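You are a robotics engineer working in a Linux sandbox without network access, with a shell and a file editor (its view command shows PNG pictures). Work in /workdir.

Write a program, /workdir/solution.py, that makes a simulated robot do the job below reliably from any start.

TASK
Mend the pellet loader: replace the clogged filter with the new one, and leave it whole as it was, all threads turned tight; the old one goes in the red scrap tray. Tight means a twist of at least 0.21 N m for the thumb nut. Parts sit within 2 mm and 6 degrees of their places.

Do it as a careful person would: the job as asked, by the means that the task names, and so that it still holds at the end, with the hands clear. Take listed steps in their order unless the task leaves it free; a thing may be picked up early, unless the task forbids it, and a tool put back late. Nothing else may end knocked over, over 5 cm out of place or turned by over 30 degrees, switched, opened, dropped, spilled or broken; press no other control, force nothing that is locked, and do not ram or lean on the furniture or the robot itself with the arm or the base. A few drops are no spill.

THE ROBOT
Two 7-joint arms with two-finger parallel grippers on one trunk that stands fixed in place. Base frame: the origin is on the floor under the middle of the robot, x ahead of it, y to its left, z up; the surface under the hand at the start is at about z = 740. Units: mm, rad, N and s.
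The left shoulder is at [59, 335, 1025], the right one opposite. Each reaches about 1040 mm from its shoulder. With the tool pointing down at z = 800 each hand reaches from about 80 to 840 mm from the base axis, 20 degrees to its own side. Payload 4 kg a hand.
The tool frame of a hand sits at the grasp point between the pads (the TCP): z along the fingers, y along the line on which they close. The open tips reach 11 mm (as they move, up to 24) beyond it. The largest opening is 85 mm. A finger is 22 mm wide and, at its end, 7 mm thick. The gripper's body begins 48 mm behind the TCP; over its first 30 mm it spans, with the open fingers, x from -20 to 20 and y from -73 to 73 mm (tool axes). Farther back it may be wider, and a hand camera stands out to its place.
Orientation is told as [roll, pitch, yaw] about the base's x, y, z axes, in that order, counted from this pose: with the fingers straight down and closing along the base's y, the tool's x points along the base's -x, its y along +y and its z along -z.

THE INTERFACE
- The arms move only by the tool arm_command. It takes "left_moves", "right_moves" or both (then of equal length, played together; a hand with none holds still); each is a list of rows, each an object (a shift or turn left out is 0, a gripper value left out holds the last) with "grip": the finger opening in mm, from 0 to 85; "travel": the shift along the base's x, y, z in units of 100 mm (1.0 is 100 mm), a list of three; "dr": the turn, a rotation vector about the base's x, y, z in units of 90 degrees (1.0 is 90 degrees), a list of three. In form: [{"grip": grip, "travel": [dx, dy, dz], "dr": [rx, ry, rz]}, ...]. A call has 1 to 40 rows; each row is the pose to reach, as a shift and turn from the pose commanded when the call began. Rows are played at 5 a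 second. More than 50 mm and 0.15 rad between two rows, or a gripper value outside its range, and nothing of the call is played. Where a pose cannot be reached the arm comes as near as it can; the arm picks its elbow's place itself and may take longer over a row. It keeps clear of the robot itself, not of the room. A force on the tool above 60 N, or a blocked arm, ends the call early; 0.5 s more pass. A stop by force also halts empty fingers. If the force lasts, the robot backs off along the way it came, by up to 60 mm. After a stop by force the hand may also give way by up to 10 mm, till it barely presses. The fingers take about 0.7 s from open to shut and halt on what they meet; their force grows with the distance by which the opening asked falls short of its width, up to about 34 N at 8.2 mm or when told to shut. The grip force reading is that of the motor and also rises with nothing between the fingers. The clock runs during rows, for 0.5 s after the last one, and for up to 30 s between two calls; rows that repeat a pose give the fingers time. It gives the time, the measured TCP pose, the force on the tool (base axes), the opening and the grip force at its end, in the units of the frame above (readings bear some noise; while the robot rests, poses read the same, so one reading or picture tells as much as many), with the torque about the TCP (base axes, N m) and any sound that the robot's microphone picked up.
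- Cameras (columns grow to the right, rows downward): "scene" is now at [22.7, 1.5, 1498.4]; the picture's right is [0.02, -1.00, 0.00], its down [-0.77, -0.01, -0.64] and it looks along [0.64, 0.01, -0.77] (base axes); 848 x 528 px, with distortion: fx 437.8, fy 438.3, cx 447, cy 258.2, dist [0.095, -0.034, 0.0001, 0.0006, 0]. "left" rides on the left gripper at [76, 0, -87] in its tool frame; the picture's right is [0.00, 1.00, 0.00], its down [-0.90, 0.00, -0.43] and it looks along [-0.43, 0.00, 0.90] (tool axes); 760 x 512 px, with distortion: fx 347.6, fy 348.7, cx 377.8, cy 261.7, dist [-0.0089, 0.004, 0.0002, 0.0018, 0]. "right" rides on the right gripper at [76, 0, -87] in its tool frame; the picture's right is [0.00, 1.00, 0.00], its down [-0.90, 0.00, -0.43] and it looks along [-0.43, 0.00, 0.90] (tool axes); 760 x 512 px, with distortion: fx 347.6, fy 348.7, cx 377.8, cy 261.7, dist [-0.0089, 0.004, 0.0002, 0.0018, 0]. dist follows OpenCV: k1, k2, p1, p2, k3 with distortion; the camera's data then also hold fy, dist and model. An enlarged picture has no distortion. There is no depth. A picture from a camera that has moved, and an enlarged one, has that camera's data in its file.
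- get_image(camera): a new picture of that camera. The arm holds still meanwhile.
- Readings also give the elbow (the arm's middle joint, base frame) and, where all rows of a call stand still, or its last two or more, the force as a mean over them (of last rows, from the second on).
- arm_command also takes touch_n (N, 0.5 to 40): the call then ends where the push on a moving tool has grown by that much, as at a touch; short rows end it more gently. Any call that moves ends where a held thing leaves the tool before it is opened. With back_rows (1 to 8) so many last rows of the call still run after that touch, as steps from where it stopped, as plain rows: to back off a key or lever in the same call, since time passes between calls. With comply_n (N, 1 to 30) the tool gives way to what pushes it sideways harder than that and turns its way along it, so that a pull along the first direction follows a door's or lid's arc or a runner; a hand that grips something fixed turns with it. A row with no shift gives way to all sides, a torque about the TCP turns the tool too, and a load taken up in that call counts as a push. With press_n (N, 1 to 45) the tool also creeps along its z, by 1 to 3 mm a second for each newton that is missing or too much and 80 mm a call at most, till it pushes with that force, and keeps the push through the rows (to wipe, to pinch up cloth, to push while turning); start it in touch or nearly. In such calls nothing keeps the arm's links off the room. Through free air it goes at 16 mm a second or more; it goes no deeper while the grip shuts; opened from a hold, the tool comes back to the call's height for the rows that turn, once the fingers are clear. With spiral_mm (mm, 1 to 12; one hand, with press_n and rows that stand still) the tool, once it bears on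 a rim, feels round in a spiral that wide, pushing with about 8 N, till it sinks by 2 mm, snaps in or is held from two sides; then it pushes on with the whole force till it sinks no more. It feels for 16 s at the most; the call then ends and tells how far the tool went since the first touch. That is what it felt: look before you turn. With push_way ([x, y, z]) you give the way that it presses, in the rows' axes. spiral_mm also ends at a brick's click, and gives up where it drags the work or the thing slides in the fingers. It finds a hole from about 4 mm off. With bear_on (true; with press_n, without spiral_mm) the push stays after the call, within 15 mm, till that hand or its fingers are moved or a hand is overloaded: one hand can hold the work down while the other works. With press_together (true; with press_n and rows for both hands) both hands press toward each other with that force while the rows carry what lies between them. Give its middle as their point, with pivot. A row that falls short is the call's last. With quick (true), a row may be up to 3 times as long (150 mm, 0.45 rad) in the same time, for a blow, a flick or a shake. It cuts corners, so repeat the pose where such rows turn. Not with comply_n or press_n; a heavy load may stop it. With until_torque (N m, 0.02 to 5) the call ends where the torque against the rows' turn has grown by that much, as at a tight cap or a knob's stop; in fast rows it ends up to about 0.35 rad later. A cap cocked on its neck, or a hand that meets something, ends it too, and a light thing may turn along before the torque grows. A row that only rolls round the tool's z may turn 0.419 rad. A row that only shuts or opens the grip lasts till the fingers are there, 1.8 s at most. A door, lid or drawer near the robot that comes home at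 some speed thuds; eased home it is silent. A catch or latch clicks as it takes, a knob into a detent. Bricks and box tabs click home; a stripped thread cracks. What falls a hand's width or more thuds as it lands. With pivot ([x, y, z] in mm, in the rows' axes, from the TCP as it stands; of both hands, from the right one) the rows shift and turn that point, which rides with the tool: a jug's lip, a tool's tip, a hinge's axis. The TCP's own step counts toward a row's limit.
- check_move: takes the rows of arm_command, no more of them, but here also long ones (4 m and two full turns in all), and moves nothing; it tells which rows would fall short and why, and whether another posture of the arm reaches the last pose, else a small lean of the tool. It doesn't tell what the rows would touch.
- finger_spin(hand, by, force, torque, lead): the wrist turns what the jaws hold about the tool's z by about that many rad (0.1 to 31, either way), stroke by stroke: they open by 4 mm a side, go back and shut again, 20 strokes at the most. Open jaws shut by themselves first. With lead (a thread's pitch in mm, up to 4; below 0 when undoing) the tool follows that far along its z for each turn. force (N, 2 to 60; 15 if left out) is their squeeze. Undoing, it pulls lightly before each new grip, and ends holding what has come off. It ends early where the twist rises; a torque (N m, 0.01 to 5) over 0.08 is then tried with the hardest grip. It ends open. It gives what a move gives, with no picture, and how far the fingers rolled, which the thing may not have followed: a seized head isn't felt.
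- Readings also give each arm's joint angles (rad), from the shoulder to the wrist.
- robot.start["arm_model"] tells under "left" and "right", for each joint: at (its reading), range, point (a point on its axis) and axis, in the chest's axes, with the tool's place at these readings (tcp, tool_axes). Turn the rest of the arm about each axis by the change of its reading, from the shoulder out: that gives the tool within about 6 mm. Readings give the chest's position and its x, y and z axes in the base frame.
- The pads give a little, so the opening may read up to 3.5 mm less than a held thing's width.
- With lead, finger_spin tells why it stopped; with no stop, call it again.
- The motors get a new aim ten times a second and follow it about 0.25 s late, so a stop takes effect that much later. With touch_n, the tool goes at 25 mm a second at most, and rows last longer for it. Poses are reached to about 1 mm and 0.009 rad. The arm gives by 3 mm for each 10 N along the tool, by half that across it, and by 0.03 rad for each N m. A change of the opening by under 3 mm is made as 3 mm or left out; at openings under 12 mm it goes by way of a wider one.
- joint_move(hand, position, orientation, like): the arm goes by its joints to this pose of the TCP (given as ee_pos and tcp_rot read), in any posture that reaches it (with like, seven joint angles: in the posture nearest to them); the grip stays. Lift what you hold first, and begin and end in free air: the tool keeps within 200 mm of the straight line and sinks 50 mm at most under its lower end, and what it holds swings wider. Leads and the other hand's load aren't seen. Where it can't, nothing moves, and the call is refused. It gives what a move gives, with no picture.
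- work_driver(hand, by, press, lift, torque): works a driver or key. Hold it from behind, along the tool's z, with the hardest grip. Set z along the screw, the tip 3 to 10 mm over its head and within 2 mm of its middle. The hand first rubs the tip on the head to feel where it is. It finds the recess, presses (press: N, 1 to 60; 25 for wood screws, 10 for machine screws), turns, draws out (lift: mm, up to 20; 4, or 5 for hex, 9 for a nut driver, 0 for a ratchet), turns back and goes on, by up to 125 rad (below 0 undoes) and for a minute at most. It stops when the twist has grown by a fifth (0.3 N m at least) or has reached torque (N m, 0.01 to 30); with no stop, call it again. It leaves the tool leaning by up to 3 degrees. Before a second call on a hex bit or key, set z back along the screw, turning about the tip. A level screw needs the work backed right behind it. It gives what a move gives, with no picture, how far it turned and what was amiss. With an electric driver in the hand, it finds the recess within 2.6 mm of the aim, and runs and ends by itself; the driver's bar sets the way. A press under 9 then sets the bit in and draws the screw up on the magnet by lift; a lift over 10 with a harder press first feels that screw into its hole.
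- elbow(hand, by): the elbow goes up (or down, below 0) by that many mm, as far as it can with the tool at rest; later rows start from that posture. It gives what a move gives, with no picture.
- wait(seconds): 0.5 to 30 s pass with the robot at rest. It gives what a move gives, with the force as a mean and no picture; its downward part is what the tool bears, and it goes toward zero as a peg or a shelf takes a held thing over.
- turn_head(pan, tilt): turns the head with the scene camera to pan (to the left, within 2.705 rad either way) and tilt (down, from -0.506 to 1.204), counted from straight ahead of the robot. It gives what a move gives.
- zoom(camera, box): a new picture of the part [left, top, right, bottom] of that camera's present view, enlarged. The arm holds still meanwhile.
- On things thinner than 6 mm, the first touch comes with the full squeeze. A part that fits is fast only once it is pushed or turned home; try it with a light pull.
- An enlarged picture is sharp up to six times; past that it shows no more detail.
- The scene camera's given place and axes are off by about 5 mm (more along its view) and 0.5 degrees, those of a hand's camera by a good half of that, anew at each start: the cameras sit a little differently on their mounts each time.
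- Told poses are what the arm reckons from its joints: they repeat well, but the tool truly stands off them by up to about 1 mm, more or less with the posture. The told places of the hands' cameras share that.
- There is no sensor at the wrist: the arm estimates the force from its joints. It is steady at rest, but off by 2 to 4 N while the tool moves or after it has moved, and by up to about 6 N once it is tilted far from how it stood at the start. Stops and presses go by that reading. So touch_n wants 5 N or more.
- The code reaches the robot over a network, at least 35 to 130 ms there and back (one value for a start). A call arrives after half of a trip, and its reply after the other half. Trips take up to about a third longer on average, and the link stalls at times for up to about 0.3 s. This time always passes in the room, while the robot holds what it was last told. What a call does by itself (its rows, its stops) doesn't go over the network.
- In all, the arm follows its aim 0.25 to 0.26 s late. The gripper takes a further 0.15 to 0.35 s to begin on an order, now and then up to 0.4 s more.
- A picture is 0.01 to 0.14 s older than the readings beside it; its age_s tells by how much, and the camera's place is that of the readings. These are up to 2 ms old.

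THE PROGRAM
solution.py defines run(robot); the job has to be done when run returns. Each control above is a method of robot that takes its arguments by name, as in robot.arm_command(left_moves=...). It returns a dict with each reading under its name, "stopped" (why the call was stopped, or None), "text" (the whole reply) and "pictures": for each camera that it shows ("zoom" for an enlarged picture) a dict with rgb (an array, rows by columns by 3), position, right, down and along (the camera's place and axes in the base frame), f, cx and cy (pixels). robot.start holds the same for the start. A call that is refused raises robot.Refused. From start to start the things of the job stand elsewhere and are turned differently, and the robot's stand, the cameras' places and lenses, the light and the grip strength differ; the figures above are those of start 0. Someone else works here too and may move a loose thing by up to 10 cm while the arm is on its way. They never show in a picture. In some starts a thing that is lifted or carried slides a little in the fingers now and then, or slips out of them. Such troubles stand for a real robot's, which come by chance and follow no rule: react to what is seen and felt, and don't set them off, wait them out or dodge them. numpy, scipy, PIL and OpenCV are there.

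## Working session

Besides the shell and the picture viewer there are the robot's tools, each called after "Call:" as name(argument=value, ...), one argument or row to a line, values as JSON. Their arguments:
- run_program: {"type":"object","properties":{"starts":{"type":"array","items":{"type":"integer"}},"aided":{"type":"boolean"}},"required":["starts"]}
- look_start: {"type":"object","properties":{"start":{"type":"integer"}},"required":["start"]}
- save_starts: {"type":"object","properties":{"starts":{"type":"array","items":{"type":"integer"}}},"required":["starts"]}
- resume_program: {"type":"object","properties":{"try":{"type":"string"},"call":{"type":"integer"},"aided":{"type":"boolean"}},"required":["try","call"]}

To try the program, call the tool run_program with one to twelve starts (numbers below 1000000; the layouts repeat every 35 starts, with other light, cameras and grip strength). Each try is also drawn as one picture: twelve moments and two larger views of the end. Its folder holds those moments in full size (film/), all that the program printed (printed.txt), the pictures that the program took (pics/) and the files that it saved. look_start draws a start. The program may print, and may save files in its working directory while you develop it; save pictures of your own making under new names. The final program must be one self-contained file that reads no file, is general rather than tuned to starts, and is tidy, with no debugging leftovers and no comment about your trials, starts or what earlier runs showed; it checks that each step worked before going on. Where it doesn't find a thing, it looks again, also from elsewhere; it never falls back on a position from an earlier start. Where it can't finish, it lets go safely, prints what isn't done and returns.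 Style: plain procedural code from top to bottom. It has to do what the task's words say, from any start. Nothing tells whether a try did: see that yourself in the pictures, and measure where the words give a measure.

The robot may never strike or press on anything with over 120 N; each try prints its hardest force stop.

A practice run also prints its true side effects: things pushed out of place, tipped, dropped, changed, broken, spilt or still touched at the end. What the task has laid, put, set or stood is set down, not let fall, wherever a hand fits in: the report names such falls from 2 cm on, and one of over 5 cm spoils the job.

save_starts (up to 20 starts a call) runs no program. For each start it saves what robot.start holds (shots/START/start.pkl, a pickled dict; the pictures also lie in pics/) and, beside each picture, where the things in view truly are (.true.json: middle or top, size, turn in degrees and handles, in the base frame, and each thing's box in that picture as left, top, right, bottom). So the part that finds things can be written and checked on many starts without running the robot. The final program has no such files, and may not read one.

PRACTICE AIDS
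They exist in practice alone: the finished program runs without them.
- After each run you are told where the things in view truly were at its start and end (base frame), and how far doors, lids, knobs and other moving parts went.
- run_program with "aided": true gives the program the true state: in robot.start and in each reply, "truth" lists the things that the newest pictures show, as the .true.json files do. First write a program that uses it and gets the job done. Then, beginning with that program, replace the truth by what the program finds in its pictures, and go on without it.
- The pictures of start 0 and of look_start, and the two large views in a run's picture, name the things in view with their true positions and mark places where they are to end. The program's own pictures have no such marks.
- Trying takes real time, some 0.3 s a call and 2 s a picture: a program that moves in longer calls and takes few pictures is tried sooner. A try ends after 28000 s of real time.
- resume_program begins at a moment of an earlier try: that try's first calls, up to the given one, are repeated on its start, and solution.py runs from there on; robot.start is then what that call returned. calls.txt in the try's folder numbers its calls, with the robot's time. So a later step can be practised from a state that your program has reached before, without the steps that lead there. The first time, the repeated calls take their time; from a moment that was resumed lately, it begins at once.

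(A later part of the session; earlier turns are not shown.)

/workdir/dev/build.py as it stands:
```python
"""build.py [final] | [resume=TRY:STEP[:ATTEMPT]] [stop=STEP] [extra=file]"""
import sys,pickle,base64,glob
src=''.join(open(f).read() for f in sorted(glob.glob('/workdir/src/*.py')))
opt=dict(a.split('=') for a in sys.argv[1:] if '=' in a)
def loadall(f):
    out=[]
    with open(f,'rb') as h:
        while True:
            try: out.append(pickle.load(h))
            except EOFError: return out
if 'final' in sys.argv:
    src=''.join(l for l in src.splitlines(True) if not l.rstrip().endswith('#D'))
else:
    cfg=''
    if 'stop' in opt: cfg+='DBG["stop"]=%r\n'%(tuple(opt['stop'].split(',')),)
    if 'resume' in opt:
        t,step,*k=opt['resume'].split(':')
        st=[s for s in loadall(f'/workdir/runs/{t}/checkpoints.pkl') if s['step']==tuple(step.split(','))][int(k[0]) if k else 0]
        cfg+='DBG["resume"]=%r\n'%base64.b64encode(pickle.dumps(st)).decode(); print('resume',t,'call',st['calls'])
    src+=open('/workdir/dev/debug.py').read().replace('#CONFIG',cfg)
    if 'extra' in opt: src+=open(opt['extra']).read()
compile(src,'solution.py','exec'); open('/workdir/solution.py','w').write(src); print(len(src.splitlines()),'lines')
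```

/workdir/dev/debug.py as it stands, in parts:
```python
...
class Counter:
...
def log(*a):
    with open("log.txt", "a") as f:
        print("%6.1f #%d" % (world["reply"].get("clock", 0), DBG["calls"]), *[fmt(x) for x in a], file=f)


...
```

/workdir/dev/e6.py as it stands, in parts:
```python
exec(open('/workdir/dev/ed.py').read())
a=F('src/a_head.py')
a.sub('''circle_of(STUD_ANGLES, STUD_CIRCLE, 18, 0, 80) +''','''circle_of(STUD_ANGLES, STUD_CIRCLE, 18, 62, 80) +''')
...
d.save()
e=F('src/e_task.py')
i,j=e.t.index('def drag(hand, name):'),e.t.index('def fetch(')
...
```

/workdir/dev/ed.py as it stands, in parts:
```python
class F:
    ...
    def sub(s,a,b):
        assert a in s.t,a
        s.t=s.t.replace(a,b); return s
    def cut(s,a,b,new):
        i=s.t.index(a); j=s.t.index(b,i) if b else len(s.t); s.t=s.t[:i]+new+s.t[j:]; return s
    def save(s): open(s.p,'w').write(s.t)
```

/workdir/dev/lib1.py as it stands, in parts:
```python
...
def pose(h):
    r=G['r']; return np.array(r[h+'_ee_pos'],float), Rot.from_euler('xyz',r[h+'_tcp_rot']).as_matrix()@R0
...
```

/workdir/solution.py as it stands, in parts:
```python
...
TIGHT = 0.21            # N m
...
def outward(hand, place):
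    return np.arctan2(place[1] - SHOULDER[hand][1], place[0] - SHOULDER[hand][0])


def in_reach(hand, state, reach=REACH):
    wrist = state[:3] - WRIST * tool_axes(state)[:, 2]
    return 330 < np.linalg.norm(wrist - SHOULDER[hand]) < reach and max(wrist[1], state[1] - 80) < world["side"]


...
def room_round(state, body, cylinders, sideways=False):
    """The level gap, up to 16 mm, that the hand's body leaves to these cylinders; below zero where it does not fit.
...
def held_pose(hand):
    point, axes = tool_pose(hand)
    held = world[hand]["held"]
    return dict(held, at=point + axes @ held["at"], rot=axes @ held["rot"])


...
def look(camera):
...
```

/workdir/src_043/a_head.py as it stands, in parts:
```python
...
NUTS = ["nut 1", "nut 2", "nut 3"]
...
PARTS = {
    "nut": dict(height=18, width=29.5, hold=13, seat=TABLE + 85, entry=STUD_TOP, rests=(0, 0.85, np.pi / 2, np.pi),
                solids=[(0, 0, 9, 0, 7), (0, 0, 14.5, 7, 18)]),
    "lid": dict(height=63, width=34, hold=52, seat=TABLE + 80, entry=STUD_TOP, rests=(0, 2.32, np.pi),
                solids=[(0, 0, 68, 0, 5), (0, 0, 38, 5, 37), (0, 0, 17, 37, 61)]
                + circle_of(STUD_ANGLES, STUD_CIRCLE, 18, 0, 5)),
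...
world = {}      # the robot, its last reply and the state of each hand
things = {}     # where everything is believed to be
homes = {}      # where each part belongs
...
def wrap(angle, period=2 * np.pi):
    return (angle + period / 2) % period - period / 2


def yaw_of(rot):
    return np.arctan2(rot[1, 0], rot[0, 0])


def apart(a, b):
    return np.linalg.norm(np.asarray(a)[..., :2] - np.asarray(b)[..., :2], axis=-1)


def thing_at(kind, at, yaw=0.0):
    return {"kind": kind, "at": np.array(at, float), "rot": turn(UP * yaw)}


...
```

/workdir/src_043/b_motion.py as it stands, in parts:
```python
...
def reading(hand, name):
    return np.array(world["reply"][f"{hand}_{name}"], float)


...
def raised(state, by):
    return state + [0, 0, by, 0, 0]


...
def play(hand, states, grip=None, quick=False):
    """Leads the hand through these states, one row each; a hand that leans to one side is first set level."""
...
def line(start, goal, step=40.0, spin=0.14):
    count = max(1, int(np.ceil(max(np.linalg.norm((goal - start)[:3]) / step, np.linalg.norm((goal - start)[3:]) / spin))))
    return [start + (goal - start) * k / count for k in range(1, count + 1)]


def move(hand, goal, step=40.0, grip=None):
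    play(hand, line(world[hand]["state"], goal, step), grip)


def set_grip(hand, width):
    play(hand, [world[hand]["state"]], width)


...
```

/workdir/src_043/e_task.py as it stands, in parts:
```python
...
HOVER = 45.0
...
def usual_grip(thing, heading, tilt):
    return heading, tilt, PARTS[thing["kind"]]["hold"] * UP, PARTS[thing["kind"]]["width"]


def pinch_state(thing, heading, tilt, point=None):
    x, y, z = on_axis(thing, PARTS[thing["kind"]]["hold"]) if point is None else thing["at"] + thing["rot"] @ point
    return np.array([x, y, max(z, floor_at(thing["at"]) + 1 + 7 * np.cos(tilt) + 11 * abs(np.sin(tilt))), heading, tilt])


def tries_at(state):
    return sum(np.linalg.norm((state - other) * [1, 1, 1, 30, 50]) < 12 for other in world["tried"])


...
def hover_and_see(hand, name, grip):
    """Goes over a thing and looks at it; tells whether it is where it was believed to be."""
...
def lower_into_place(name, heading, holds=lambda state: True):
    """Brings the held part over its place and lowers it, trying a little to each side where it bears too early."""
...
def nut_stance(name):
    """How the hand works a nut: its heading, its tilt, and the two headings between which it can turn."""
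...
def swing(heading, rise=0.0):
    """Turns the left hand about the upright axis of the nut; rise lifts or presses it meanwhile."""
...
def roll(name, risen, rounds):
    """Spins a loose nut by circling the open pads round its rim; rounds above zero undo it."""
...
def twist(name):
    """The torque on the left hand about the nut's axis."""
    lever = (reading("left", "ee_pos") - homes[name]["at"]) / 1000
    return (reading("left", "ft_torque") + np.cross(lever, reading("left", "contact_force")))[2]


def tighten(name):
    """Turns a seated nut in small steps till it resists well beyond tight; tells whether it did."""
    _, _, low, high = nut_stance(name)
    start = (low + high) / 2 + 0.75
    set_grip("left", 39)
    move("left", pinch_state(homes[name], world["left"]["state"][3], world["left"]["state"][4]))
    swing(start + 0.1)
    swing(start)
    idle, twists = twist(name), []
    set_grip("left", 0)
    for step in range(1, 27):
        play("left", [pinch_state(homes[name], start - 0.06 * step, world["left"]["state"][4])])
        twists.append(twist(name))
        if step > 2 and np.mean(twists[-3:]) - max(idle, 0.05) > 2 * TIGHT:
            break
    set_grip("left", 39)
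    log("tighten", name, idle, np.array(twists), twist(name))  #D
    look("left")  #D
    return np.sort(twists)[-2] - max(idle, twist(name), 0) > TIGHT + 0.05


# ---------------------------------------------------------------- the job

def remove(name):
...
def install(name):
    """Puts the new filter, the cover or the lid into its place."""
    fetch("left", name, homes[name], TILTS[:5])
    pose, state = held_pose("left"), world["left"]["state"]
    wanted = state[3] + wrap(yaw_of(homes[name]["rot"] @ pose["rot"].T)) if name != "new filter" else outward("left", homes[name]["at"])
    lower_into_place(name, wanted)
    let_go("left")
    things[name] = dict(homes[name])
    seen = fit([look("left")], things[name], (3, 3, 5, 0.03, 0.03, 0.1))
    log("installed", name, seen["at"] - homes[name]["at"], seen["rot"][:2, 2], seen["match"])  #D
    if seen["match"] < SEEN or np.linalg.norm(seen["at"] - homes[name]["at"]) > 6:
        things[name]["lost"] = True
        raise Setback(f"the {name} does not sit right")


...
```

```bash
cd /workdir && python3 dev/margins.py 043 2>&1 | cut -c1-220 | head -50
```

```text
between cover      n24   0.68(043:367) 0.69(043:15) 0.73(043:208) | 0.73 0.80 0.83 | 0.83(043:347) 0.84(043:353) 0.84(043:15)
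between lid        n27   0.57(043:367) 0.57(043:317) 0.58(043:367) | 0.59 0.66 0.71 | 0.71(043:203) 0.73(043:426) 0.74(043:306)
between new        n14   0.61(043:367) 0.70(043:367) 0.73(043:373) | 0.71 0.79 0.83 | 0.81(043:15) 0.84(043:203) 0.84(043:434)
between nut        n36   0.53(043:208) 0.57(043:317) 0.58(043:367) | 0.61 0.65 0.70 | 0.72(043:347) 0.73(043:426) 0.77(043:347)
between off        n113  0.02(043:317) 0.02(043:206) 0.03(043:306) | 0.10 0.25 0.54 | 0.77(043:206) 1.05(043:317) 1.56(043:367)
between old        n12   0.64(043:317) 0.64(043:208) 0.66(043:306) | 0.64 0.68 0.72 | 0.71(043:206) 0.72(043:373) 0.72(043:203)
calibrated         n12   0.45(043:317) 0.45(043:367) 0.47(043:208) | 0.45 0.50 0.52 | 0.52(043:426) 0.52(043:434) 0.52(043:203)
hold cover         n24   32.00(043:15) 32.00(043:15) 32.00(043:203) | 32.00 32.00 32.00 | 32.00(043:426) 32.00(043:434) 32.00(043:434)
hold lid           n25   0.63(043:317) 0.63(043:367) 0.64(043:317) | 0.64 0.70 0.76 | 0.76(043:306) 0.76(043:426) 0.78(043:426)
hold new           n13   32.00(043:15) 32.00(043:203) 32.00(043:206) | 32.00 32.00 32.00 | 32.00(043:373) 32.00(043:426) 32.00(043:434)
hold nut           n72   0.51(043:367) 0.53(043:208) 0.53(043:208) | 0.59 0.72 0.79 | 0.80(043:373) 0.80(043:426) 0.80(043:434)
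hold old           n16   0.53(043:317) 0.54(043:317) 0.57(043:208) | 0.55 0.65 0.79 | 0.79(043:426) 0.79(043:426) 0.81(043:206)
inst off cover     n12   0.23(043:203) 0.67(043:15) 0.98(043:208) | 0.70 1.40 2.01 | 1.86(043:426) 2.02(043:306) 2.36(043:367)
inst off lid       n12   0.28(043:208) 0.34(043:434) 0.36(043:373) | 0.34 0.69 1.15 | 1.10(043:317) 1.15(043:347) 1.47(043:15)
inst off new       n12   0.20(043:317) 0.83(043:434) 1.16(043:15) | 0.86 1.72 2.06 | 2.02(043:426) 2.06(043:206) 2.59(043:306)
installed cover    n12   0.70(043:15) 0.71(043:367) 0.74(043:306) | 0.71 0.77 0.81 | 0.80(043:373) 0.81(043:347) 0.81(043:317)
installed lid      n12   0.58(043:367) 0.59(043:353) 0.60(043:208) | 0.59 0.64 0.67 | 0.66(043:347) 0.67(043:203) 0.68(043:426)
installed new      n12   0.71(043:317) 0.71(043:367) 0.72(043:208) | 0.71 0.75 0.80 | 0.79(043:15) 0.81(043:203) 0.81(043:347)
loader hand        n24   0.60(043:347) 0.65(043:347) 0.66(043:206) | 0.67 0.74 0.80 | 0.80(043:15) 0.80(043:367) 0.81(043:203)
miss               n113  0.12(043:206) 0.16(043:306) 0.20(043:317) | 0.30 0.79 1.28 | 1.50(043:353) 1.68(043:15) 1.97(043:15)
pull               n36   -0.01(043:203) -0.01(043:317) -0.01(043:347) | -0.00 0.00 0.10 | 0.10(043:434) 0.10(043:434) 0.10(043:347)
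rise nut           n162  0.53(043:208) 0.53(043:317) 0.54(043:208) | 0.58 0.64 0.70 | 0.74(043:15) 0.75(043:347) 0.78(043:373)
rise0              n72   -0.67(043:208) -0.38(043:317) -0.32(043:353) | -0.17 0.26 0.84 | 1.25(043:373) 1.64(043:203) 1.98(043:203)
seated z cover     n12   -0.29(043:317) -0.15(043:373) -0.11(043:353) | -0.15 0.06 0.23 | 0.16(043:434) 0.24(043:15) 0.28(043:426)
seated z lid       n12   -0.58(043:203) -0.18(043:373) -0.08(043:347) | -0.17 0.20 0.29 | 0.23(043:426) 0.30(043:206) 0.47(043:306)
seated z new       n12   -0.40(043:208) -0.31(043:367) -0.22(043:373) | -0.30 -0.08 0.24 | 0.22(043:426) 0.24(043:203) 0.28(043:15)
seen cover         n24   0.70(043:367) 0.73(043:15) 0.73(043:367) | 0.73 0.76 0.80 | 0.80(043:426) 0.81(043:347) 0.81(043:373)
seen lid           n27   0.49(043:367) 0.52(043:367) 0.56(043:347) | 0.56 0.62 0.68 | 0.69(043:15) 0.69(043:373) 0.70(043:426)
seen new           n15   0.75(043:367) 0.77(043:317) 0.79(043:367) | 0.78 0.82 0.85 | 0.85(043:426) 0.85(043:15) 0.86(043:203)
seen nut           n72   0.51(043:353) 0.55(043:367) 0.57(043:208) | 0.60 0.70 0.76 | 0.77(043:426) 0.78(043:347) 0.78(043:426)
seen old           n12   0.63(043:317) 0.65(043:208) 0.69(043:203) | 0.66 0.72 0.78 | 0.76(043:373) 0.79(043:426) 0.81(043:206)
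set z              n74   -5.28(043:317) -3.69(043:208) -0.77(043:367) | -0.50 0.07 3.80 | 4.07(043:206) 4.91(043:373) 5.00(043:426)
slid               n150  0.14(043:306) 0.18(043:306) 0.20(043:347) | 0.49 1.13 2.34 | 3.10(043:208) 3.39(043:208) 3.92(043:367)
tray               n40   0.56(043:208) 0.57(043:317) 0.59(043:373) | 0.60 0.64 0.66 | 0.67(043:353) 0.67(043:347) 0.68(043:347)
try shift cover    n12   0.00(043:15) 0.00(043:203) 0.00(043:206) | 0.00 0.00 0.00 | 0.00(043:373) 0.00(043:426) 0.00(043:434)
try shift lid      n12   0.00(043:15) 0.00(043:203) 0.00(043:206) | 0.00 0.00 0.00 | 0.00(043:373) 0.00(043:426) 0.00(043:434)
try shift new      n12   0.00(043:15) 0.00(043:203) 0.00(043:206) | 0.00 0.00 0.00 | 0.00(043:373) 0.00(043:426) 0.00(043:434)
try shift nut      n36   0.00(043:15) 0.00(043:15) 0.00(043:15) | 0.00 0.00 0.00 | 0.00(043:434) 0.00(043:434) 0.00(043:434)
try z cover        n12   -5.97(043:208) -5.81(043:353) -5.76(043:15) | -5.80 -5.68 -5.40 | -5.49(043:347) -5.39(043:317) -5.25(043:373)
try z lid          n12   -6.08(043:373) -5.99(043:353) -5.89(043:317) | -5.98 -5.72 -5.31 | -5.58(043:203) -5.28(043:426) -5.18(043:347)
try z new          n12   -6.41(043:15) -6.41(043:208) -6.11(043:306) | -6.38 -5.46 -5.09 | -5.19(043:317) -5.08(043:426) -4.71(043:367)
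try z nut          n36   -3.83(043:317) -3.19(043:373) -3.07(043:347) | -3.00 -2.66 -2.38 | -2.28(043:426) -2.27(043:206) -2.18(043:306)
```

```bash
cd /workdir && cat dev/summ.py | head -40; grep -h "tighten" runs/043_start*/log.txt | cut -c12-250
```

```text
import sys,glob,re,numpy as np
num=lambda s:[float(x) for x in re.findall(r'-?\d+\.?\d*',s.replace('float64',''))]
M={}
for d in sorted(glob.glob(f'/workdir/runs/{sys.argv[1]}*')):
    print('==',d.split('/')[-1]); prev=''; T=[]; yaw=None
    for l in open(d+'/log.txt'):
        l=l.rstrip().replace('np.float64',''); w=l.split(); k=w[2]; show=False
        if k=='truth':
            m=re.search(r"'thumb nut', \[[^\]]*\], [\d.]+, (-?[\d.]+)",l); y=float(m.group(1)) if m else None
            if prev.split()[2]=='tighten' and y is not None and yaw is not None: T[-1]+=' %d°'%((yaw-y)%360)
            yaw=y
        if k=='STEP' and w[-1]!='0': show=True
        if k in('TEXT','NOTICE','DROP','LANDED','SEARCH','RIGHTING') or k=='settle' and '-s' in sys.argv: show=True
        kind=w[3] if len(w)>3 else ''
        if k in('seen','between','installed','rise','tray','calibrated') and 'old' not in w[-1]:
            m=float(w[-1]); M.setdefault((k,kind if k not in('tray','calibrated') else ''),[]).append(m); show|=m<.5
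        if k=='hold':
            v=num(l[l.index('['):]); M.setdefault((k,kind),[]).append(max(v[6:8])); show|=np.linalg.norm(v[:3])>3 or max(v[6:8])<.5
            if show and 'truth' in prev: print('     ',prev[prev.index('truth'):prev.index('hand')][:170])
        if k=='try': show=any(num(l[l.index('['):l.index(']')]))
        if k=='tighten': v=num(l[l.index('nut')+5:]); T.append('%.2f/%.2f n%d'%(sorted(v[1:-1])[-1]-max(v[0],v[-1],0),sorted(v[1:-1])[-2]-max(v[0],v[-1],0),len(v)-2))
        if k=='set': v=num(l[l.index('['):]); show=min(abs(v[3]-740),abs(v[3]-744))>2 or v[4]>4
        if show: print(l[:210])
        prev=l
    print('   tight',' | '.join(T))
print({' '.join(k):'%.2f-%.2f'%(min(v),np.median(v)) for k,v in M.items()})
 tighten nut 1 0.088 [0.42 0.39 0.24 0.14 0.26 0.38 0.37 0.45 0.53 0.57] 0.131
 tighten nut 2 0.191 [0.26 0.46 0.43 0.36 0.49 0.51 0.52 0.47 0.48 0.37 0.37 0.38 0.39 0.23 0.12 0.42 0.48 0.6  0.66 0.54 0.54 0.36 0.22 0.21 0.21 0.44] 0.111
 tighten nut 3 0.040 [0.36 0.4  0.38 0.48 0.54 0.63] 0.021
 tighten nut 1 0.016 [0.33 0.42 0.47 0.48 0.35 0.55 0.63] 0.176
 tighten nut 2 0.111 [0.27 0.45 0.38 0.25 0.27 0.51 0.6  0.34 0.68] 0.072
 tighten nut 3 0.072 [0.48 0.48 0.42 0.4  0.46 0.33 0.2  0.37 0.47 0.6  0.77] -0.029
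 tighten nut 1 0.135 [0.14 0.37 0.3  0.46 0.48 0.27 0.23 0.22 0.43 0.49 0.52 0.53 0.67] -0.063
 tighten nut 2 -0.100 [-0.03  0.25  0.2   0.29  0.21  0.15  0.41  0.47  0.48  0.55] -0.011
 tighten nut 3 -0.170 [0.24 0.16 0.43 0.38 0.45 0.53 0.4  0.32 0.22 0.18 0.21 0.38 0.38 0.64 0.71] -0.040
 tighten nut 1 -0.176 [0.12 0.16 0.28 0.15 0.44 0.46 0.29 0.34 0.68 0.52] -0.359
 tighten nut 2 -0.250 [0.17 0.2  0.19 0.22 0.57 0.61 0.45] -0.281
 tighten nut 3 -0.151 [0.25 0.07 0.38 0.36 0.48 0.34 0.46 0.31 0.15 0.2  0.21 0.3  0.37 0.53 0.5  0.59] -0.081
 tighten nut 1 -0.171 [0.29 0.16 0.22 0.45 0.37 0.69] 0.101
 tighten nut 2 -0.050 [0.27 0.29 0.43 0.57 0.55] -0.060
 tighten nut 3 0.070 [0.34 0.38 0.49 0.09 0.43 0.47 0.75] 0.170
 tighten nut 1 -0.019 [0.24 0.39 0.29 0.32 0.4  0.59 0.61] 0.121
 tighten nut 2 -0.030 [0.25 0.36 0.42 0.38 0.57 0.58] 0.030
 tighten nut 3 0.030 [0.53 0.55 0.59] 0.021
 tighten nut 1 -0.142 [0.34 0.34 0.24 0.63 0.53 0.83] 0.010
 tighten nut 2 -0.010 [0.23 0.31 0.37 0.39 0.64 0.49] 0.059
 tighten nut 3 0.080 [0.45 0.38 0.38 0.5  0.54 0.66] -0.081
 tighten nut 1 0.050 [0.43 0.41 0.51 0.36 0.32 0.23 0.1  0.1  0.33 0.67 0.63] 0.050
 tighten nut 2 0.000 [0.25 0.23 0.32 0.34 0.21 0.49 0.49 0.39 0.63] -0.001
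 tighten nut 3 0.030 [0.31 0.34 0.45 0.55 0.54] 0.070
 tighten nut 1 0.090 [0.36 0.47 0.38 0.57 0.46 0.8 ] 0.081
 tighten nut 2 0.051 [0.42 0.35 0.51 0.48 0.63] 0.170
 tighten nut 3 0.160 [0.22 0.53 0.6  0.69] 0.109
 tighten nut 1 -0.217 [0.13 0.15 0.16 0.08 0.19 0.33 0.41 0.52 0.6 ] 0.103
 tighten nut 2 0.070 [0.1  0.46 0.43 0.32 0.17 0.24 0.41 0.51 0.54 0.52] 0.049
 tighten nut 3 -0.041 [0.35 0.12 0.21 0.11 0.32 0.67 0.61] -0.043
 tighten nut 1 -0.029 [0.33 0.35 0.34 0.37 0.39 0.2  0.12 0.23 0.31 0.37 0.54 0.61] 0.221
 tighten nut 2 0.051 [0.38 0.26 0.25 0.19 0.44 0.42 0.31 0.46 0.53 0.65] 0.130
 tighten nut 3 0.171 [0.32 0.39 0.48 0.54 0.39 0.65 0.49 0.63 0.59 0.62] 0.140
 tighten nut 1 0.455 [0.6  0.62 0.44 0.56 0.59 0.7  0.66 0.82 0.78 0.8  0.64 0.55 0.42 0.55 0.42 0.79 0.92 0.85 0.7  0.67 0.63 0.37 0.41 0.4  0.67 0.79] 0.290
 tighten nut 2 0.092 [0.34 0.12 0.4  0.53 0.48 0.38 0.46 0.55 0.6 ] 0.100
 tighten nut 3 0.119 [0.57 0.53 0.6 ] 0.280
```

```bash
cd /workdir && cat > dev/torque_exp.py <<'E'


def true_yaw(name):
    r = world["robot"].get_image(camera="left")
    near = [t for t in r.get("truth") or [] if "centre" in t and t["name"] == "thumb nut" and apart(t["centre"], homes[name]["at"]) < 10]
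    return near[0]["yaw"] if near else np.nan


def experiment(name):
    heading, tilt, low, high = nut_stance(name)
    hover_and_see("left", name, usual_grip(things[name], heading, tilt))
    homes[name] = thing_at("nut", things[name]["at"])
    move("left", pinch_state(homes[name], heading, tilt), 15)
    start = (low + high) / 2 - 0.85
    set_grip("left", 39); swing(start - 0.1); swing(start)
    idle, rows = twist(name), []
    set_grip("left", 0)
    force = reading("left", "finger_force")
    for step in range(1, 17):
        play("left", [pinch_state(homes[name], start + 0.06 * step, tilt)])
        rows.append((twist(name), true_yaw(name)))
    log("LOOSEN", name, tilt, force, idle, np.round(np.array(rows).T, 2).tolist())
    swing(start + 1.7)
    roll(name, 0.3, 2)
    log("FREE", name, true_yaw(name))
    roll(name, 1, -9)
    rolled = true_yaw(name)
    start = (low + high) / 2 + 0.75
    set_grip("left", 39)
    move("left", pinch_state(homes[name], world["left"]["state"][3], world["left"]["state"][4]))
    swing(start + 0.1)
    swing(start)
    idle, rows = twist(name), []
    set_grip("left", 0)
    for step in range(1, 27):
        play("left", [pinch_state(homes[name], start - 0.06 * step, tilt)])
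        rows.append((twist(name), true_yaw(name)))
    set_grip("left", 39)
    log("TIGHTEN", name, rolled, idle, twist(name), true_yaw(name), np.round(np.array(rows).T, 2).tolist())
    move("left", raised(world["left"]["state"], HOVER))


def begin(robot, steps):
    world["robot"] = Counter(robot)
    return steps[:5] + [(experiment, name) for name in NUTS]
E
python3 dev/build.py extra=dev/torque_exp.py
```

```text
1789 lines
```

Call:
run_program(
  starts=[434,15,347,373],
  aided=true,
)

```text
start 434: the program ran to its end; ended at 288 s after 360 calls; force stops 0; side effects: none; picture: runs/044_start434/film.png
truly, at the start (base frame, mm): new filter middle [714.0, -60.0, 776.0], turned 164.0 degrees; housing lid middle [673.0, 100.0, 851.0], turned -90.0 degrees; thumb nut middle [740.0, 100.0, 834.0], turned -90.0 degrees; thumb nut middle [620.0, 169.0, 834.0], turned -90.0 degrees; thumb nut middle [620.0, 31.0, 834.0], turned -90.0 degrees; red scrap tray top [700.0, -230.0, 744.0], turned -90.0 degrees; scrap tray middle [700.0, -230.0, 757.0], turned -90.0 degrees
truly, at the end (base frame, mm): new filter middle [714.0, -60.0, 776.0], turned 164.0 degrees; housing lid middle [673.0, 100.0, 851.0], turned -90.0 degrees; thumb nut middle [740.0, 100.0, 834.0], turned -124.0 degrees; thumb nut middle [620.0, 169.0, 834.0], turned -125.0 degrees; thumb nut middle [620.0, 31.0, 834.0], turned -124.0 degrees; red scrap tray top [700.0, -230.0, 744.0], turned -90.0 degrees
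The new filter is in, the loader is closed and tight, and the clogged filter is in the tray.

start 15: the program ran to its end; ended at 271 s after 360 calls; force stops 0; side effects: none; picture: runs/044_start15/film.png
truly, at the start (base frame, mm): new filter middle [607.0, -86.0, 776.0], turned 168.0 degrees; housing lid middle [673.0, 100.0, 851.0], turned -90.0 degrees; thumb nut middle [740.0, 100.0, 834.0], turned -90.0 degrees; thumb nut middle [620.0, 169.0, 834.0], turned -90.0 degrees; thumb nut middle [620.0, 31.0, 834.0], turned -90.0 degrees; red scrap tray top [700.0, -230.0, 744.0], turned -90.0 degrees
truly, at the end (base frame, mm): new filter middle [607.0, -86.0, 776.0], turned 168.0 degrees; housing lid middle [673.0, 100.0, 851.0], turned -90.0 degrees; thumb nut middle [740.0, 100.0, 834.0], turned -124.0 degrees; thumb nut middle [620.0, 169.0, 834.0], turned -124.0 degrees; thumb nut middle [620.0, 31.0, 834.0], turned -123.0 degrees; red scrap tray top [700.0, -230.0, 744.0], turned -90.0 degrees
The new filter is in, the loader is closed and tight, and the clogged filter is in the tray.

start 347: the program ran to its end; ended at 293 s after 360 calls; force stops 0; side effects: none; picture: runs/044_start347/film.png
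truly, at the start (base frame, mm): new filter middle [732.0, 97.0, 776.0], turned -85.0 degrees; housing lid middle [673.0, 0.0, 851.0], turned -90.0 degrees; thumb nut middle [740.0, 0.0, 834.0], turned -90.0 degrees; thumb nut middle [620.0, 69.0, 834.0], turned -90.0 degrees; thumb nut middle [620.0, -69.0, 834.0], turned -90.0 degrees; red scrap tray top [531.0, -134.0, 744.0], turned -174.0 degrees; scrap tray middle [531.0, -134.0, 757.0], turned -174.0 degrees
truly, at the end (base frame, mm): new filter middle [732.0, 97.0, 776.0], turned -85.0 degrees; housing lid middle [673.0, 0.0, 851.0], turned -90.0 degrees; thumb nut middle [740.0, 0.0, 834.0], turned -124.0 degrees; thumb nut middle [620.0, 69.0, 834.0], turned -122.0 degrees; thumb nut middle [620.0, -69.0, 834.0], turned -123.0 degrees; red scrap tray top [531.0, -134.0, 744.0], turned -174.0 degrees; scrap tray middle [531.0, -134.0, 757.0], turned -174.0 degrees
The new filter is in, the loader is closed and tight, and the clogged filter is in the tray.

start 373: the program ran to its end; ended at 294 s after 360 calls; force stops 0; side effects: none; picture: runs/044_start373/film.png
truly, at the start (base frame, mm): new filter middle [608.0, 221.0, 776.0], turned -174.0 degrees; housing lid middle [723.0, 150.0, 851.0], turned -90.0 degrees; thumb nut middle [790.0, 150.0, 834.0], turned -90.0 degrees; thumb nut middle [670.0, 220.0, 834.0], turned -90.0 degrees; thumb nut middle [670.0, 81.0, 834.0], turned -90.0 degrees; red scrap tray top [750.0, -180.0, 744.0], turned -90.0 degrees
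truly, at the end (base frame, mm): new filter middle [608.0, 221.0, 776.0], turned -174.0 degrees; housing lid middle [723.0, 150.0, 851.0], turned -90.0 degrees; thumb nut middle [790.0, 150.0, 834.0], turned -124.0 degrees; thumb nut middle [670.0, 220.0, 834.0], turned -123.0 degrees; thumb nut middle [670.0, 81.0, 834.0], turned -122.0 degrees; red scrap tray top [750.0, -180.0, 744.0], turned -90.0 degrees
The new filter is in, the loader is closed and tight, and the clogged filter is in the tray.
```

```bash
cd /workdir; cat > dev/t43.py <<'E'
import glob,re,numpy as np,cv2
from PIL import Image
im=np.full((700,1400,3),255,'u1')
def P(k,x,y): return (int(700*k+60+(x+135)*8),int(400-y*380))
for k in (0,1):
    for x in range(-130,-59,10): cv2.line(im,P(k,x,-.7),P(k,x,1),(220,220,220)); cv2.putText(im,str(x),P(k,x-2,-.75),0,.4,(0,0,0))
    for y in np.arange(-.6,1.01,.2): cv2.line(im,P(k,-135,y),P(k,-60,y),(220,220,220)); cv2.putText(im,'%.1f'%y,P(k,-141,y),0,.4,(0,0,0))
for d in sorted(glob.glob('/workdir/runs/044_*')):
    for l in open(d+'/log.txt'):
        w=l.split()
        if w[2] in('LOOSEN','TIGHTEN'):
            T,Y=map(np.array,eval(l[l.index('[['):].replace('nan','np.nan'))); v=[float(x) for x in l[:l.index('[[')].split()[5:]]
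            if w[2]=='LOOSEN': print(d[-3:],w[4],'L tilt %.2f grip %.0f idle %.2f'%tuple(v),Y.astype(int).tolist()); idle=v[2]; k=0
            else: print('      T rolled %d idle %.2f after %.2f end %d'%tuple(v),Y.astype(int).tolist()); idle=v[1]; k=1
            for t,y in zip(T,Y): cv2.circle(im,P(k,y+np.random.uniform(-.4,.4),t-idle),3,[(200,0,0),(0,150,0),(0,0,200)][int(w[4])-1],-1)
Image.fromarray(im).save('/workdir/pics/m.png')
E
python3 dev/t43.py
```

```text
t15 1 L tilt 0.15 grip 39 idle 0.09 [-87, -83, -80, -77, -73, -69, -66, -63, -59, -56, -52, -48, -45, -41, -38, -34]
      T rolled -105 idle 0.14 after 0.14 end -124 [-108, -111, -114, -116, -117, -117, -117, -117, -117, -117, -117, -119, -121, -122, -122, -122, -122, -122, -123, -123, -123, -123, -123, -124, -124, -124]
t15 2 L tilt 0.00 grip 40 idle -0.00 [-87, -83, -79, -76, -73, -69, -66, -62, -59, -56, -52, -48, -45, -42, -38, -35]
      T rolled -105 idle 0.16 after 0.02 end -124 [-108, -111, -115, -117, -120, -122, -122, -122, -122, -122, -122, -122, -123, -123, -123, -123, -123, -123, -123, -124, -124, -124, -124, -124, -124, -124]
t15 3 L tilt 0.00 grip 39 idle 0.10 [-87, -83, -80, -77, -73, -70, -67, -63, -60, -56, -53, -49, -46, -43, -39, -36]
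      T rolled -106 idle -0.00 after 0.02 end -123 [-108, -109, -109, -109, -109, -110, -112, -115, -117, -120, -122, -122, -122, -122, -122, -122, -122, -122, -122, -123, -123, -123, -123, -123, -123, -123]
347 1 L tilt 0.35 grip 36 idle 0.00 [-87, -83, -80, -76, -73, -69, -66, -63, -59, -56, -52, -49, -45, -42, -39, -35]
      T rolled -106 idle 0.04 after 0.07 end -124 [-108, -110, -110, -111, -111, -111, -112, -114, -117, -120, -122, -122, -122, -122, -123, -123, -123, -123, -123, -123, -123, -123, -124, -124, -124, -124]
347 2 L tilt 0.00 grip 37 idle -0.04 [-87, -83, -80, -77, -73, -69, -66, -63, -59, -55, -52, -49, -45, -42, -38, -35]
      T rolled -105 idle 0.18 after -0.01 end -122 [-108, -111, -111, -112, -112, -112, -112, -113, -115, -118, -120, -120, -120, -121, -121, -121, -121, -121, -121, -121, -121, -122, -122, -122, -122, -122]
347 3 L tilt 0.00 grip 37 idle 0.01 [-87, -83, -80, -77, -73, -70, -66, -63, -60, -56, -53, -49, -46, -42, -39, -36]
      T rolled -106 idle 0.07 after 0.09 end -123 [-106, -106, -108, -110, -113, -115, -118, -120, -121, -121, -121, -121, -121, -121, -121, -121, -122, -122, -122, -122, -122, -122, -122, -122, -123, -123]
373 1 L tilt 0.35 grip 34 idle 0.19 [-87, -83, -80, -76, -73, -70, -66, -63, -59, -56, -52, -49, -45, -42, -39, -35]
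      T rolled -106 idle -0.20 after 0.20 end -124 [-109, -112, -114, -117, -120, -121, -122, -122, -122, -122, -122, -122, -122, -122, -123, -123, -123, -123, -123, -123, -123, -123, -124, -124, -124, -124]
373 2 L tilt 0.00 grip 33 idle 0.05 [-86, -83, -80, -76, -73, -70, -66, -62, -59, -56, -52, -49, -45, -42, -39, -35]
      T rolled -105 idle 0.15 after 0.11 end -123 [-107, -109, -111, -114, -116, -119, -120, -121, -121, -121, -121, -121, -121, -121, -121, -122, -122, -122, -122, -122, -123, -123, -123, -123, -123, -123]
373 3 L tilt 0.00 grip 34 idle -0.01 [-87, -83, -80, -76, -72, -69, -66, -62, -59, -55, -52, -48, -44, -41, -38, -34]
      T rolled -106 idle 0.04 after -0.10 end -122 [-109, -112, -113, -113, -113, -114, -114, -114, -114, -116, -118, -120, -120, -120, -121, -121, -121, -121, -121, -121, -121, -122, -122, -122, -122, -122]
434 1 L tilt 0.15 grip 38 idle 0.08 [-87, -83, -80, -76, -73, -69, -65, -62, -59, -55, -51, -48, -44, -41, -37, -34]
      T rolled -106 idle 0.27 after 0.12 end -124 [-108, -112, -115, -117, -117, -118, -118, -118, -118, -118, -118, -119, -122, -122, -123, -123, -123, -123, -123, -123, -123, -123, -124, -124, -124, -124]
434 2 L tilt 0.00 grip 38 idle 0.12 [-87, -83, -80, -76, -73, -70, -66, -62, -59, -56, -52, -49, -45, -42, -38, -35]
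      T rolled -105 idle 0.10 after 0.16 end -125 [-108, -111, -115, -118, -120, -122, -122, -122, -122, -123, -123, -123, -123, -123, -123, -123, -124, -124, -124, -124, -124, -124, -124, -124, -125, -125]
434 3 L tilt 0.00 grip 38 idle 0.20 [-87, -83, -80, -77, -73, -70, -66, -63, -60, -56, -53, -49, -46, -43, -39, -36]
      T rolled -106 idle 0.10 after 0.10 end -124 [-108, -110, -110, -110, -111, -111, -113, -115, -117, -120, -122, -122, -123, -123, -123, -123, -123, -123, -123, -123, -124, -124, -124, -124, -124, -124]
```

View /workdir/pics/m.png

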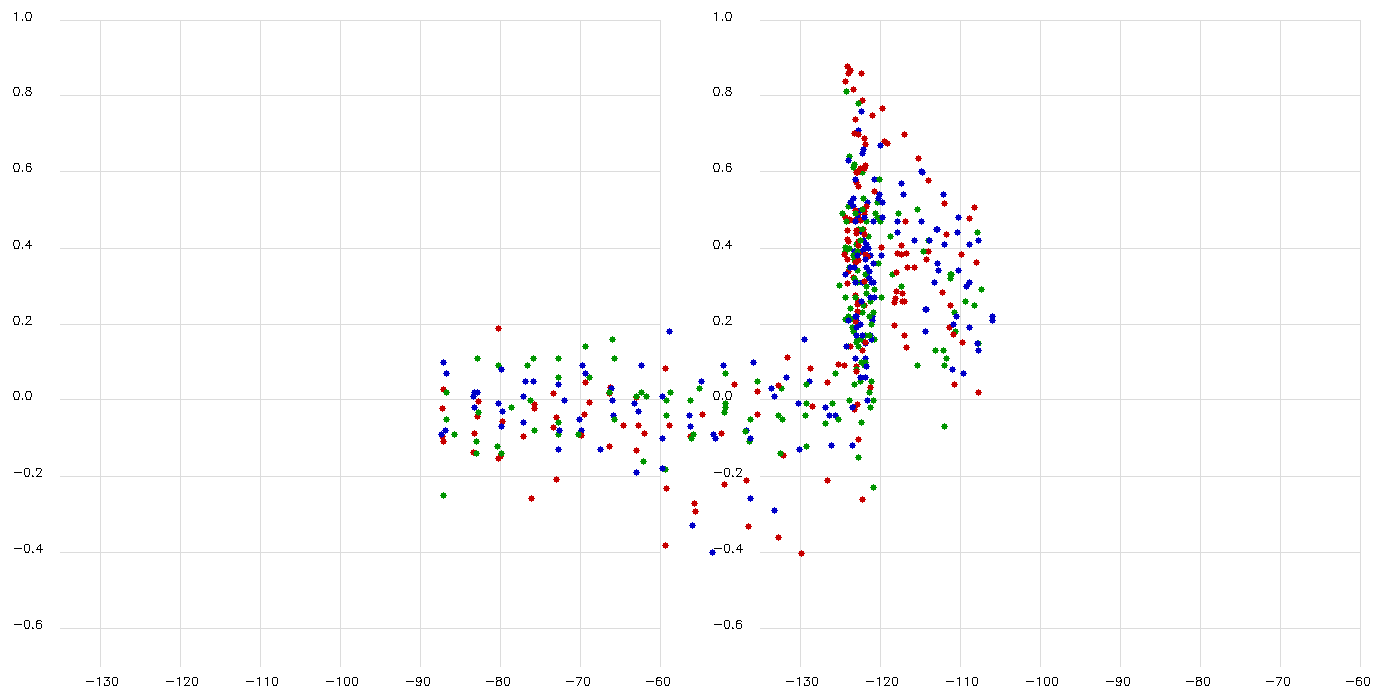

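```bash
cd /workdir && cat > dev/t44.py <<'E'
import glob,re,numpy as np
np.set_printoptions(precision=2,suppress=True,linewidth=200)
A,B,C=[],[],[]
for d in sorted(glob.glob('/workdir/runs/044_*')):
    for l in open(d+'/log.txt'):
        w=l.split()
        if w[2] in('LOOSEN','TIGHTEN'):
            T,Y=map(np.array,eval(l[l.index('[['):].replace('nan','np.nan'))); v=[float(x) for x in l[:l.index('[[')].split()[5:]]
            if w[2]=='LOOSEN': B.append((np.sort(T)[-6:].mean()-T[:4].mean(),T.std(),T.mean()-v[2]))
            else:
                base=(v[1]+v[2])/2; A.append((np.sort(T[:18])[-6:].mean()-base,T[:18].mean()-base))
                C+=[(-90-y,t-base) for y0,y,t in zip(Y,Y[1:],T[1:]) if y0-y>=2]
print('tight top6, mean\n',np.array(A).T); print('free top6-first4, std, mean-idle\n',np.array(B).T)
C=np.array(C); print('twist while the nut turns: fit',np.polyfit(C[:,0],C[:,1],1),[(a,round(C[(C[:,0]>=a)&(C[:,0]<a+4),1].mean(),2)) for a in (18,22,26,30)])
n=k=0
for f in glob.glob('/workdir/runs/0[34]*/log.txt'):
    L=[l for l in open(f) if ' tighten nut' in l]; n+=len(L); names=[l.split()[4] for l in L]; k+=len(names)-len(set(names))
print('tighten calls',n,'repeats',k)
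E
python3 dev/t44.py
```

```text
tight top6, mean
 [[0.52 0.53 0.6  0.44 0.45 0.49 0.59 0.47 0.54 0.61 0.58 0.56]
 [0.33 0.37 0.4  0.31 0.26 0.32 0.45 0.33 0.45 0.47 0.43 0.33]]
free top6-first4, std, mean-idle
 [[ 0.12  0.06  0.04  0.01  0.09  0.08 -0.    0.03  0.08  0.25  0.15 -0.01]
 [ 0.07  0.05  0.06  0.14  0.09  0.08  0.12  0.05  0.05  0.11  0.07  0.14]
 [-0.04  0.05 -0.06 -0.06  0.02 -0.02 -0.19 -0.09  0.05 -0.04 -0.06 -0.11]]
twist while the nut turns: fit [ 0.02 -0.16] [(18, np.float64(0.3)), (22, np.float64(0.44)), (26, np.float64(0.47)), (30, np.float64(0.58))]
tighten calls 104 repeats 1
```

```bash
cd /workdir && python3 - <<'E'
import sys; sys.path.insert(0,'dev')
from ed import F
f=F('src/e_task.py')
f.cut("def tighten(name):","# ---------------------------------------------------------------- the job",'''def tighten(name):
    """Turns a seated nut on till the pads have slipped over a whole lobe; tells whether it resisted well beyond tight."""
    _, tilt, low, high = nut_stance(name)
    start, idle, twists = (low + high) / 2 + 0.7, [], []
    set_grip("left", 39)
    move("left", pinch_state(homes[name], world["left"]["state"][3], tilt))
    swing(start + 0.12)
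    for heading in (start + 0.06, start):
        swing(heading)
        idle.append(twist(name))
    set_grip("left", 0)
    for step in range(1, 19):
        play("left", [pinch_state(homes[name], start - 0.06 * step, tilt)])
        twists.append(twist(name))
    set_grip("left", 39)
    borne = np.sort(twists)[-6:].mean() - np.mean(idle + [twist(name)])
    log("tighten", name, np.mean(idle), np.array(twists), twist(name))  #D
    look("left")  #D
    print(f"{name}: turned with {borne:.2f} N m")
    return borne > TIGHT + 0.14


''')
f.save()
E
python3 dev/build.py final && python3 dev/lint.py && grep -n "#D\|log(\|DBG" solution.py | head; awk 'length>130' solution.py | cut -c1-150; python3 -c "
import ast,sys; ast.parse(open('/workdir/solution.py').read()); import importlib.util as u; s=u.spec_from_file_location('s','/workdir/solution.py'); m=u.module_from_spec(s); s.loader.exec_module(m); print('import ok')"
```

```text
1620 lines
unused local circle_of distance
unused local circle_of size
unused local rim z
unused local rim face
unused local rim crease
unused local outline side
unused local fit_edges scene
unused local fit_edges local
unused local genexpr .0
unused local lambda change
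unused local genexpr .0
unused local spins period
unused local genexpr .0
unused local locate half
unused local patches middle
unused local patches half
unused local patches colour
unused local patches z
unused local edge_maps blur
unused local edge_maps pixels
unused local genexpr .0
unused local genexpr .0
unused local genexpr .0
unused local notice without
unused local search loader
unused local genexpr .0
unused local scene x
unused local genexpr .0
unused local costs_at pose
unused local costs_at tilt
unused local genexpr .0
unused local genexpr .0
unused local raking_plan low
unused local raking_plan gain
unused local genexpr .0
unused local genexpr .0
unused local lambda state
unused local roll axes
unused local genexpr .0
undefined set()
unused {'run'}
long lines 6
453:    pic = dict(pic, log=np.log(smooth + 8), free=np.pad(np.ones_like(smooth[2:-2, 2:-2, 0]), 2))
             for x, y, radius, bottom, top in PARTS[thing["kind"]]["solids"] for share, z in ((0.4, bottom), (1, bottom), (1, top))]
    return 2 * abs(grip[1]) + 2 * tries_at(state) + 0.3 * abs(wrap(grip[0] - outward(hand, state))) + (16 - room) / 6 + behind / 40
                         if abs(wrap(heading - outward(hand, pose["at"]))) < 2.2 - 1.5 * tilt else np.inf for heading in headings])
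            if in_reach(hand, end) and all(room_round(state, body, others, sideways=True) > 1 for state in [touch] + line(touch, end, 15)):
    corners = [state + [*(axes @ [x, -y * np.sign(rounds), 0]), 0, 0] for x, y in ((10, 9.5), (-10, 9.5), (-10, -9.5), (10, -9.5))]
    wanted = state[3] + wrap(yaw_of(homes[name]["rot"] @ pose["rot"].T)) if name != "new filter" else outward("left", homes[name]["at"])
import ok
```

```bash
cd /workdir && python3 - <<'E'
import sys; sys.path.insert(0,'dev')
from ed import F
f=F('src/a_head.py')
f.sub('''             for x, y, radius, bottom, top in PARTS[thing["kind"]]["solids"] for share, z in ((0.4, bottom), (1, bottom), (1, top))]''',
'''             for x, y, radius, bottom, top in PARTS[thing["kind"]]["solids"]
             for share, z in ((0.4, bottom), (1, bottom), (1, top))]''')
f.save()
f=F('src/e_task.py')
f.sub('''    return 2 * abs(grip[1]) + 2 * tries_at(state) + 0.3 * abs(wrap(grip[0] - outward(hand, state))) + (16 - room) / 6 + behind / 40''',
'''    askew = abs(wrap(grip[0] - outward(hand, state)))
    return 2 * abs(grip[1]) + 2 * tries_at(state) + 0.3 * askew + (16 - room) / 6 + behind / 40''')
f.sub('''                         if abs(wrap(heading - outward(hand, pose["at"]))) < 2.2 - 1.5 * tilt else np.inf for heading in headings])''',
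'''                         if abs(wrap(heading - outward(hand, pose["at"]))) < 2.2 - 1.5 * tilt else np.inf
                         for heading in headings])''')
f.sub('''            if in_reach(hand, end) and all(room_round(state, body, others, sideways=True) > 1 for state in [touch] + line(touch, end, 15)):''',
'''            push = [touch] + line(touch, end, 15)
            if in_reach(hand, end) and all(room_round(state, body, others, sideways=True) > 1 for state in push):''')
f.sub('''    corners = [state + [*(axes @ [x, -y * np.sign(rounds), 0]), 0, 0] for x, y in ((10, 9.5), (-10, 9.5), (-10, -9.5), (10, -9.5))]''',
'''    corners = [state + [*(axes @ [x, -y * np.sign(rounds), 0]), 0, 0]
               for x, y in ((10, 9.5), (-10, 9.5), (-10, -9.5), (10, -9.5))]''')
f.sub('''    pose, state = held_pose("left"), world["left"]["state"]
    wanted = state[3] + wrap(yaw_of(homes[name]["rot"] @ pose["rot"].T)) if name != "new filter" else outward("left", homes[name]["at"])
    lower_into_place(name, wanted)''',
'''    as_it_was = world["left"]["state"][3] + wrap(yaw_of(homes[name]["rot"] @ held_pose("left")["rot"].T))
    lower_into_place(name, outward("left", homes[name]["at"]) if name == "new filter" else as_it_was)''')
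f.save()
E
python3 dev/build.py final && python3 dev/lint.py | tail -3 && python3 -c "
import importlib.util as u; s=u.spec_from_file_location('s','/workdir/solution.py'); m=u.module_from_spec(s); s.loader.exec_module(m); print('import ok')" && cp solution.py dev/final_045.py && cp -r src src_045 && grep -n -i "trial\|start [0-9]\|debug\|earlier\|open(" solution.py
```

```text
1624 lines
undefined set()
unused {'run'}
long lines 0
import ok
```

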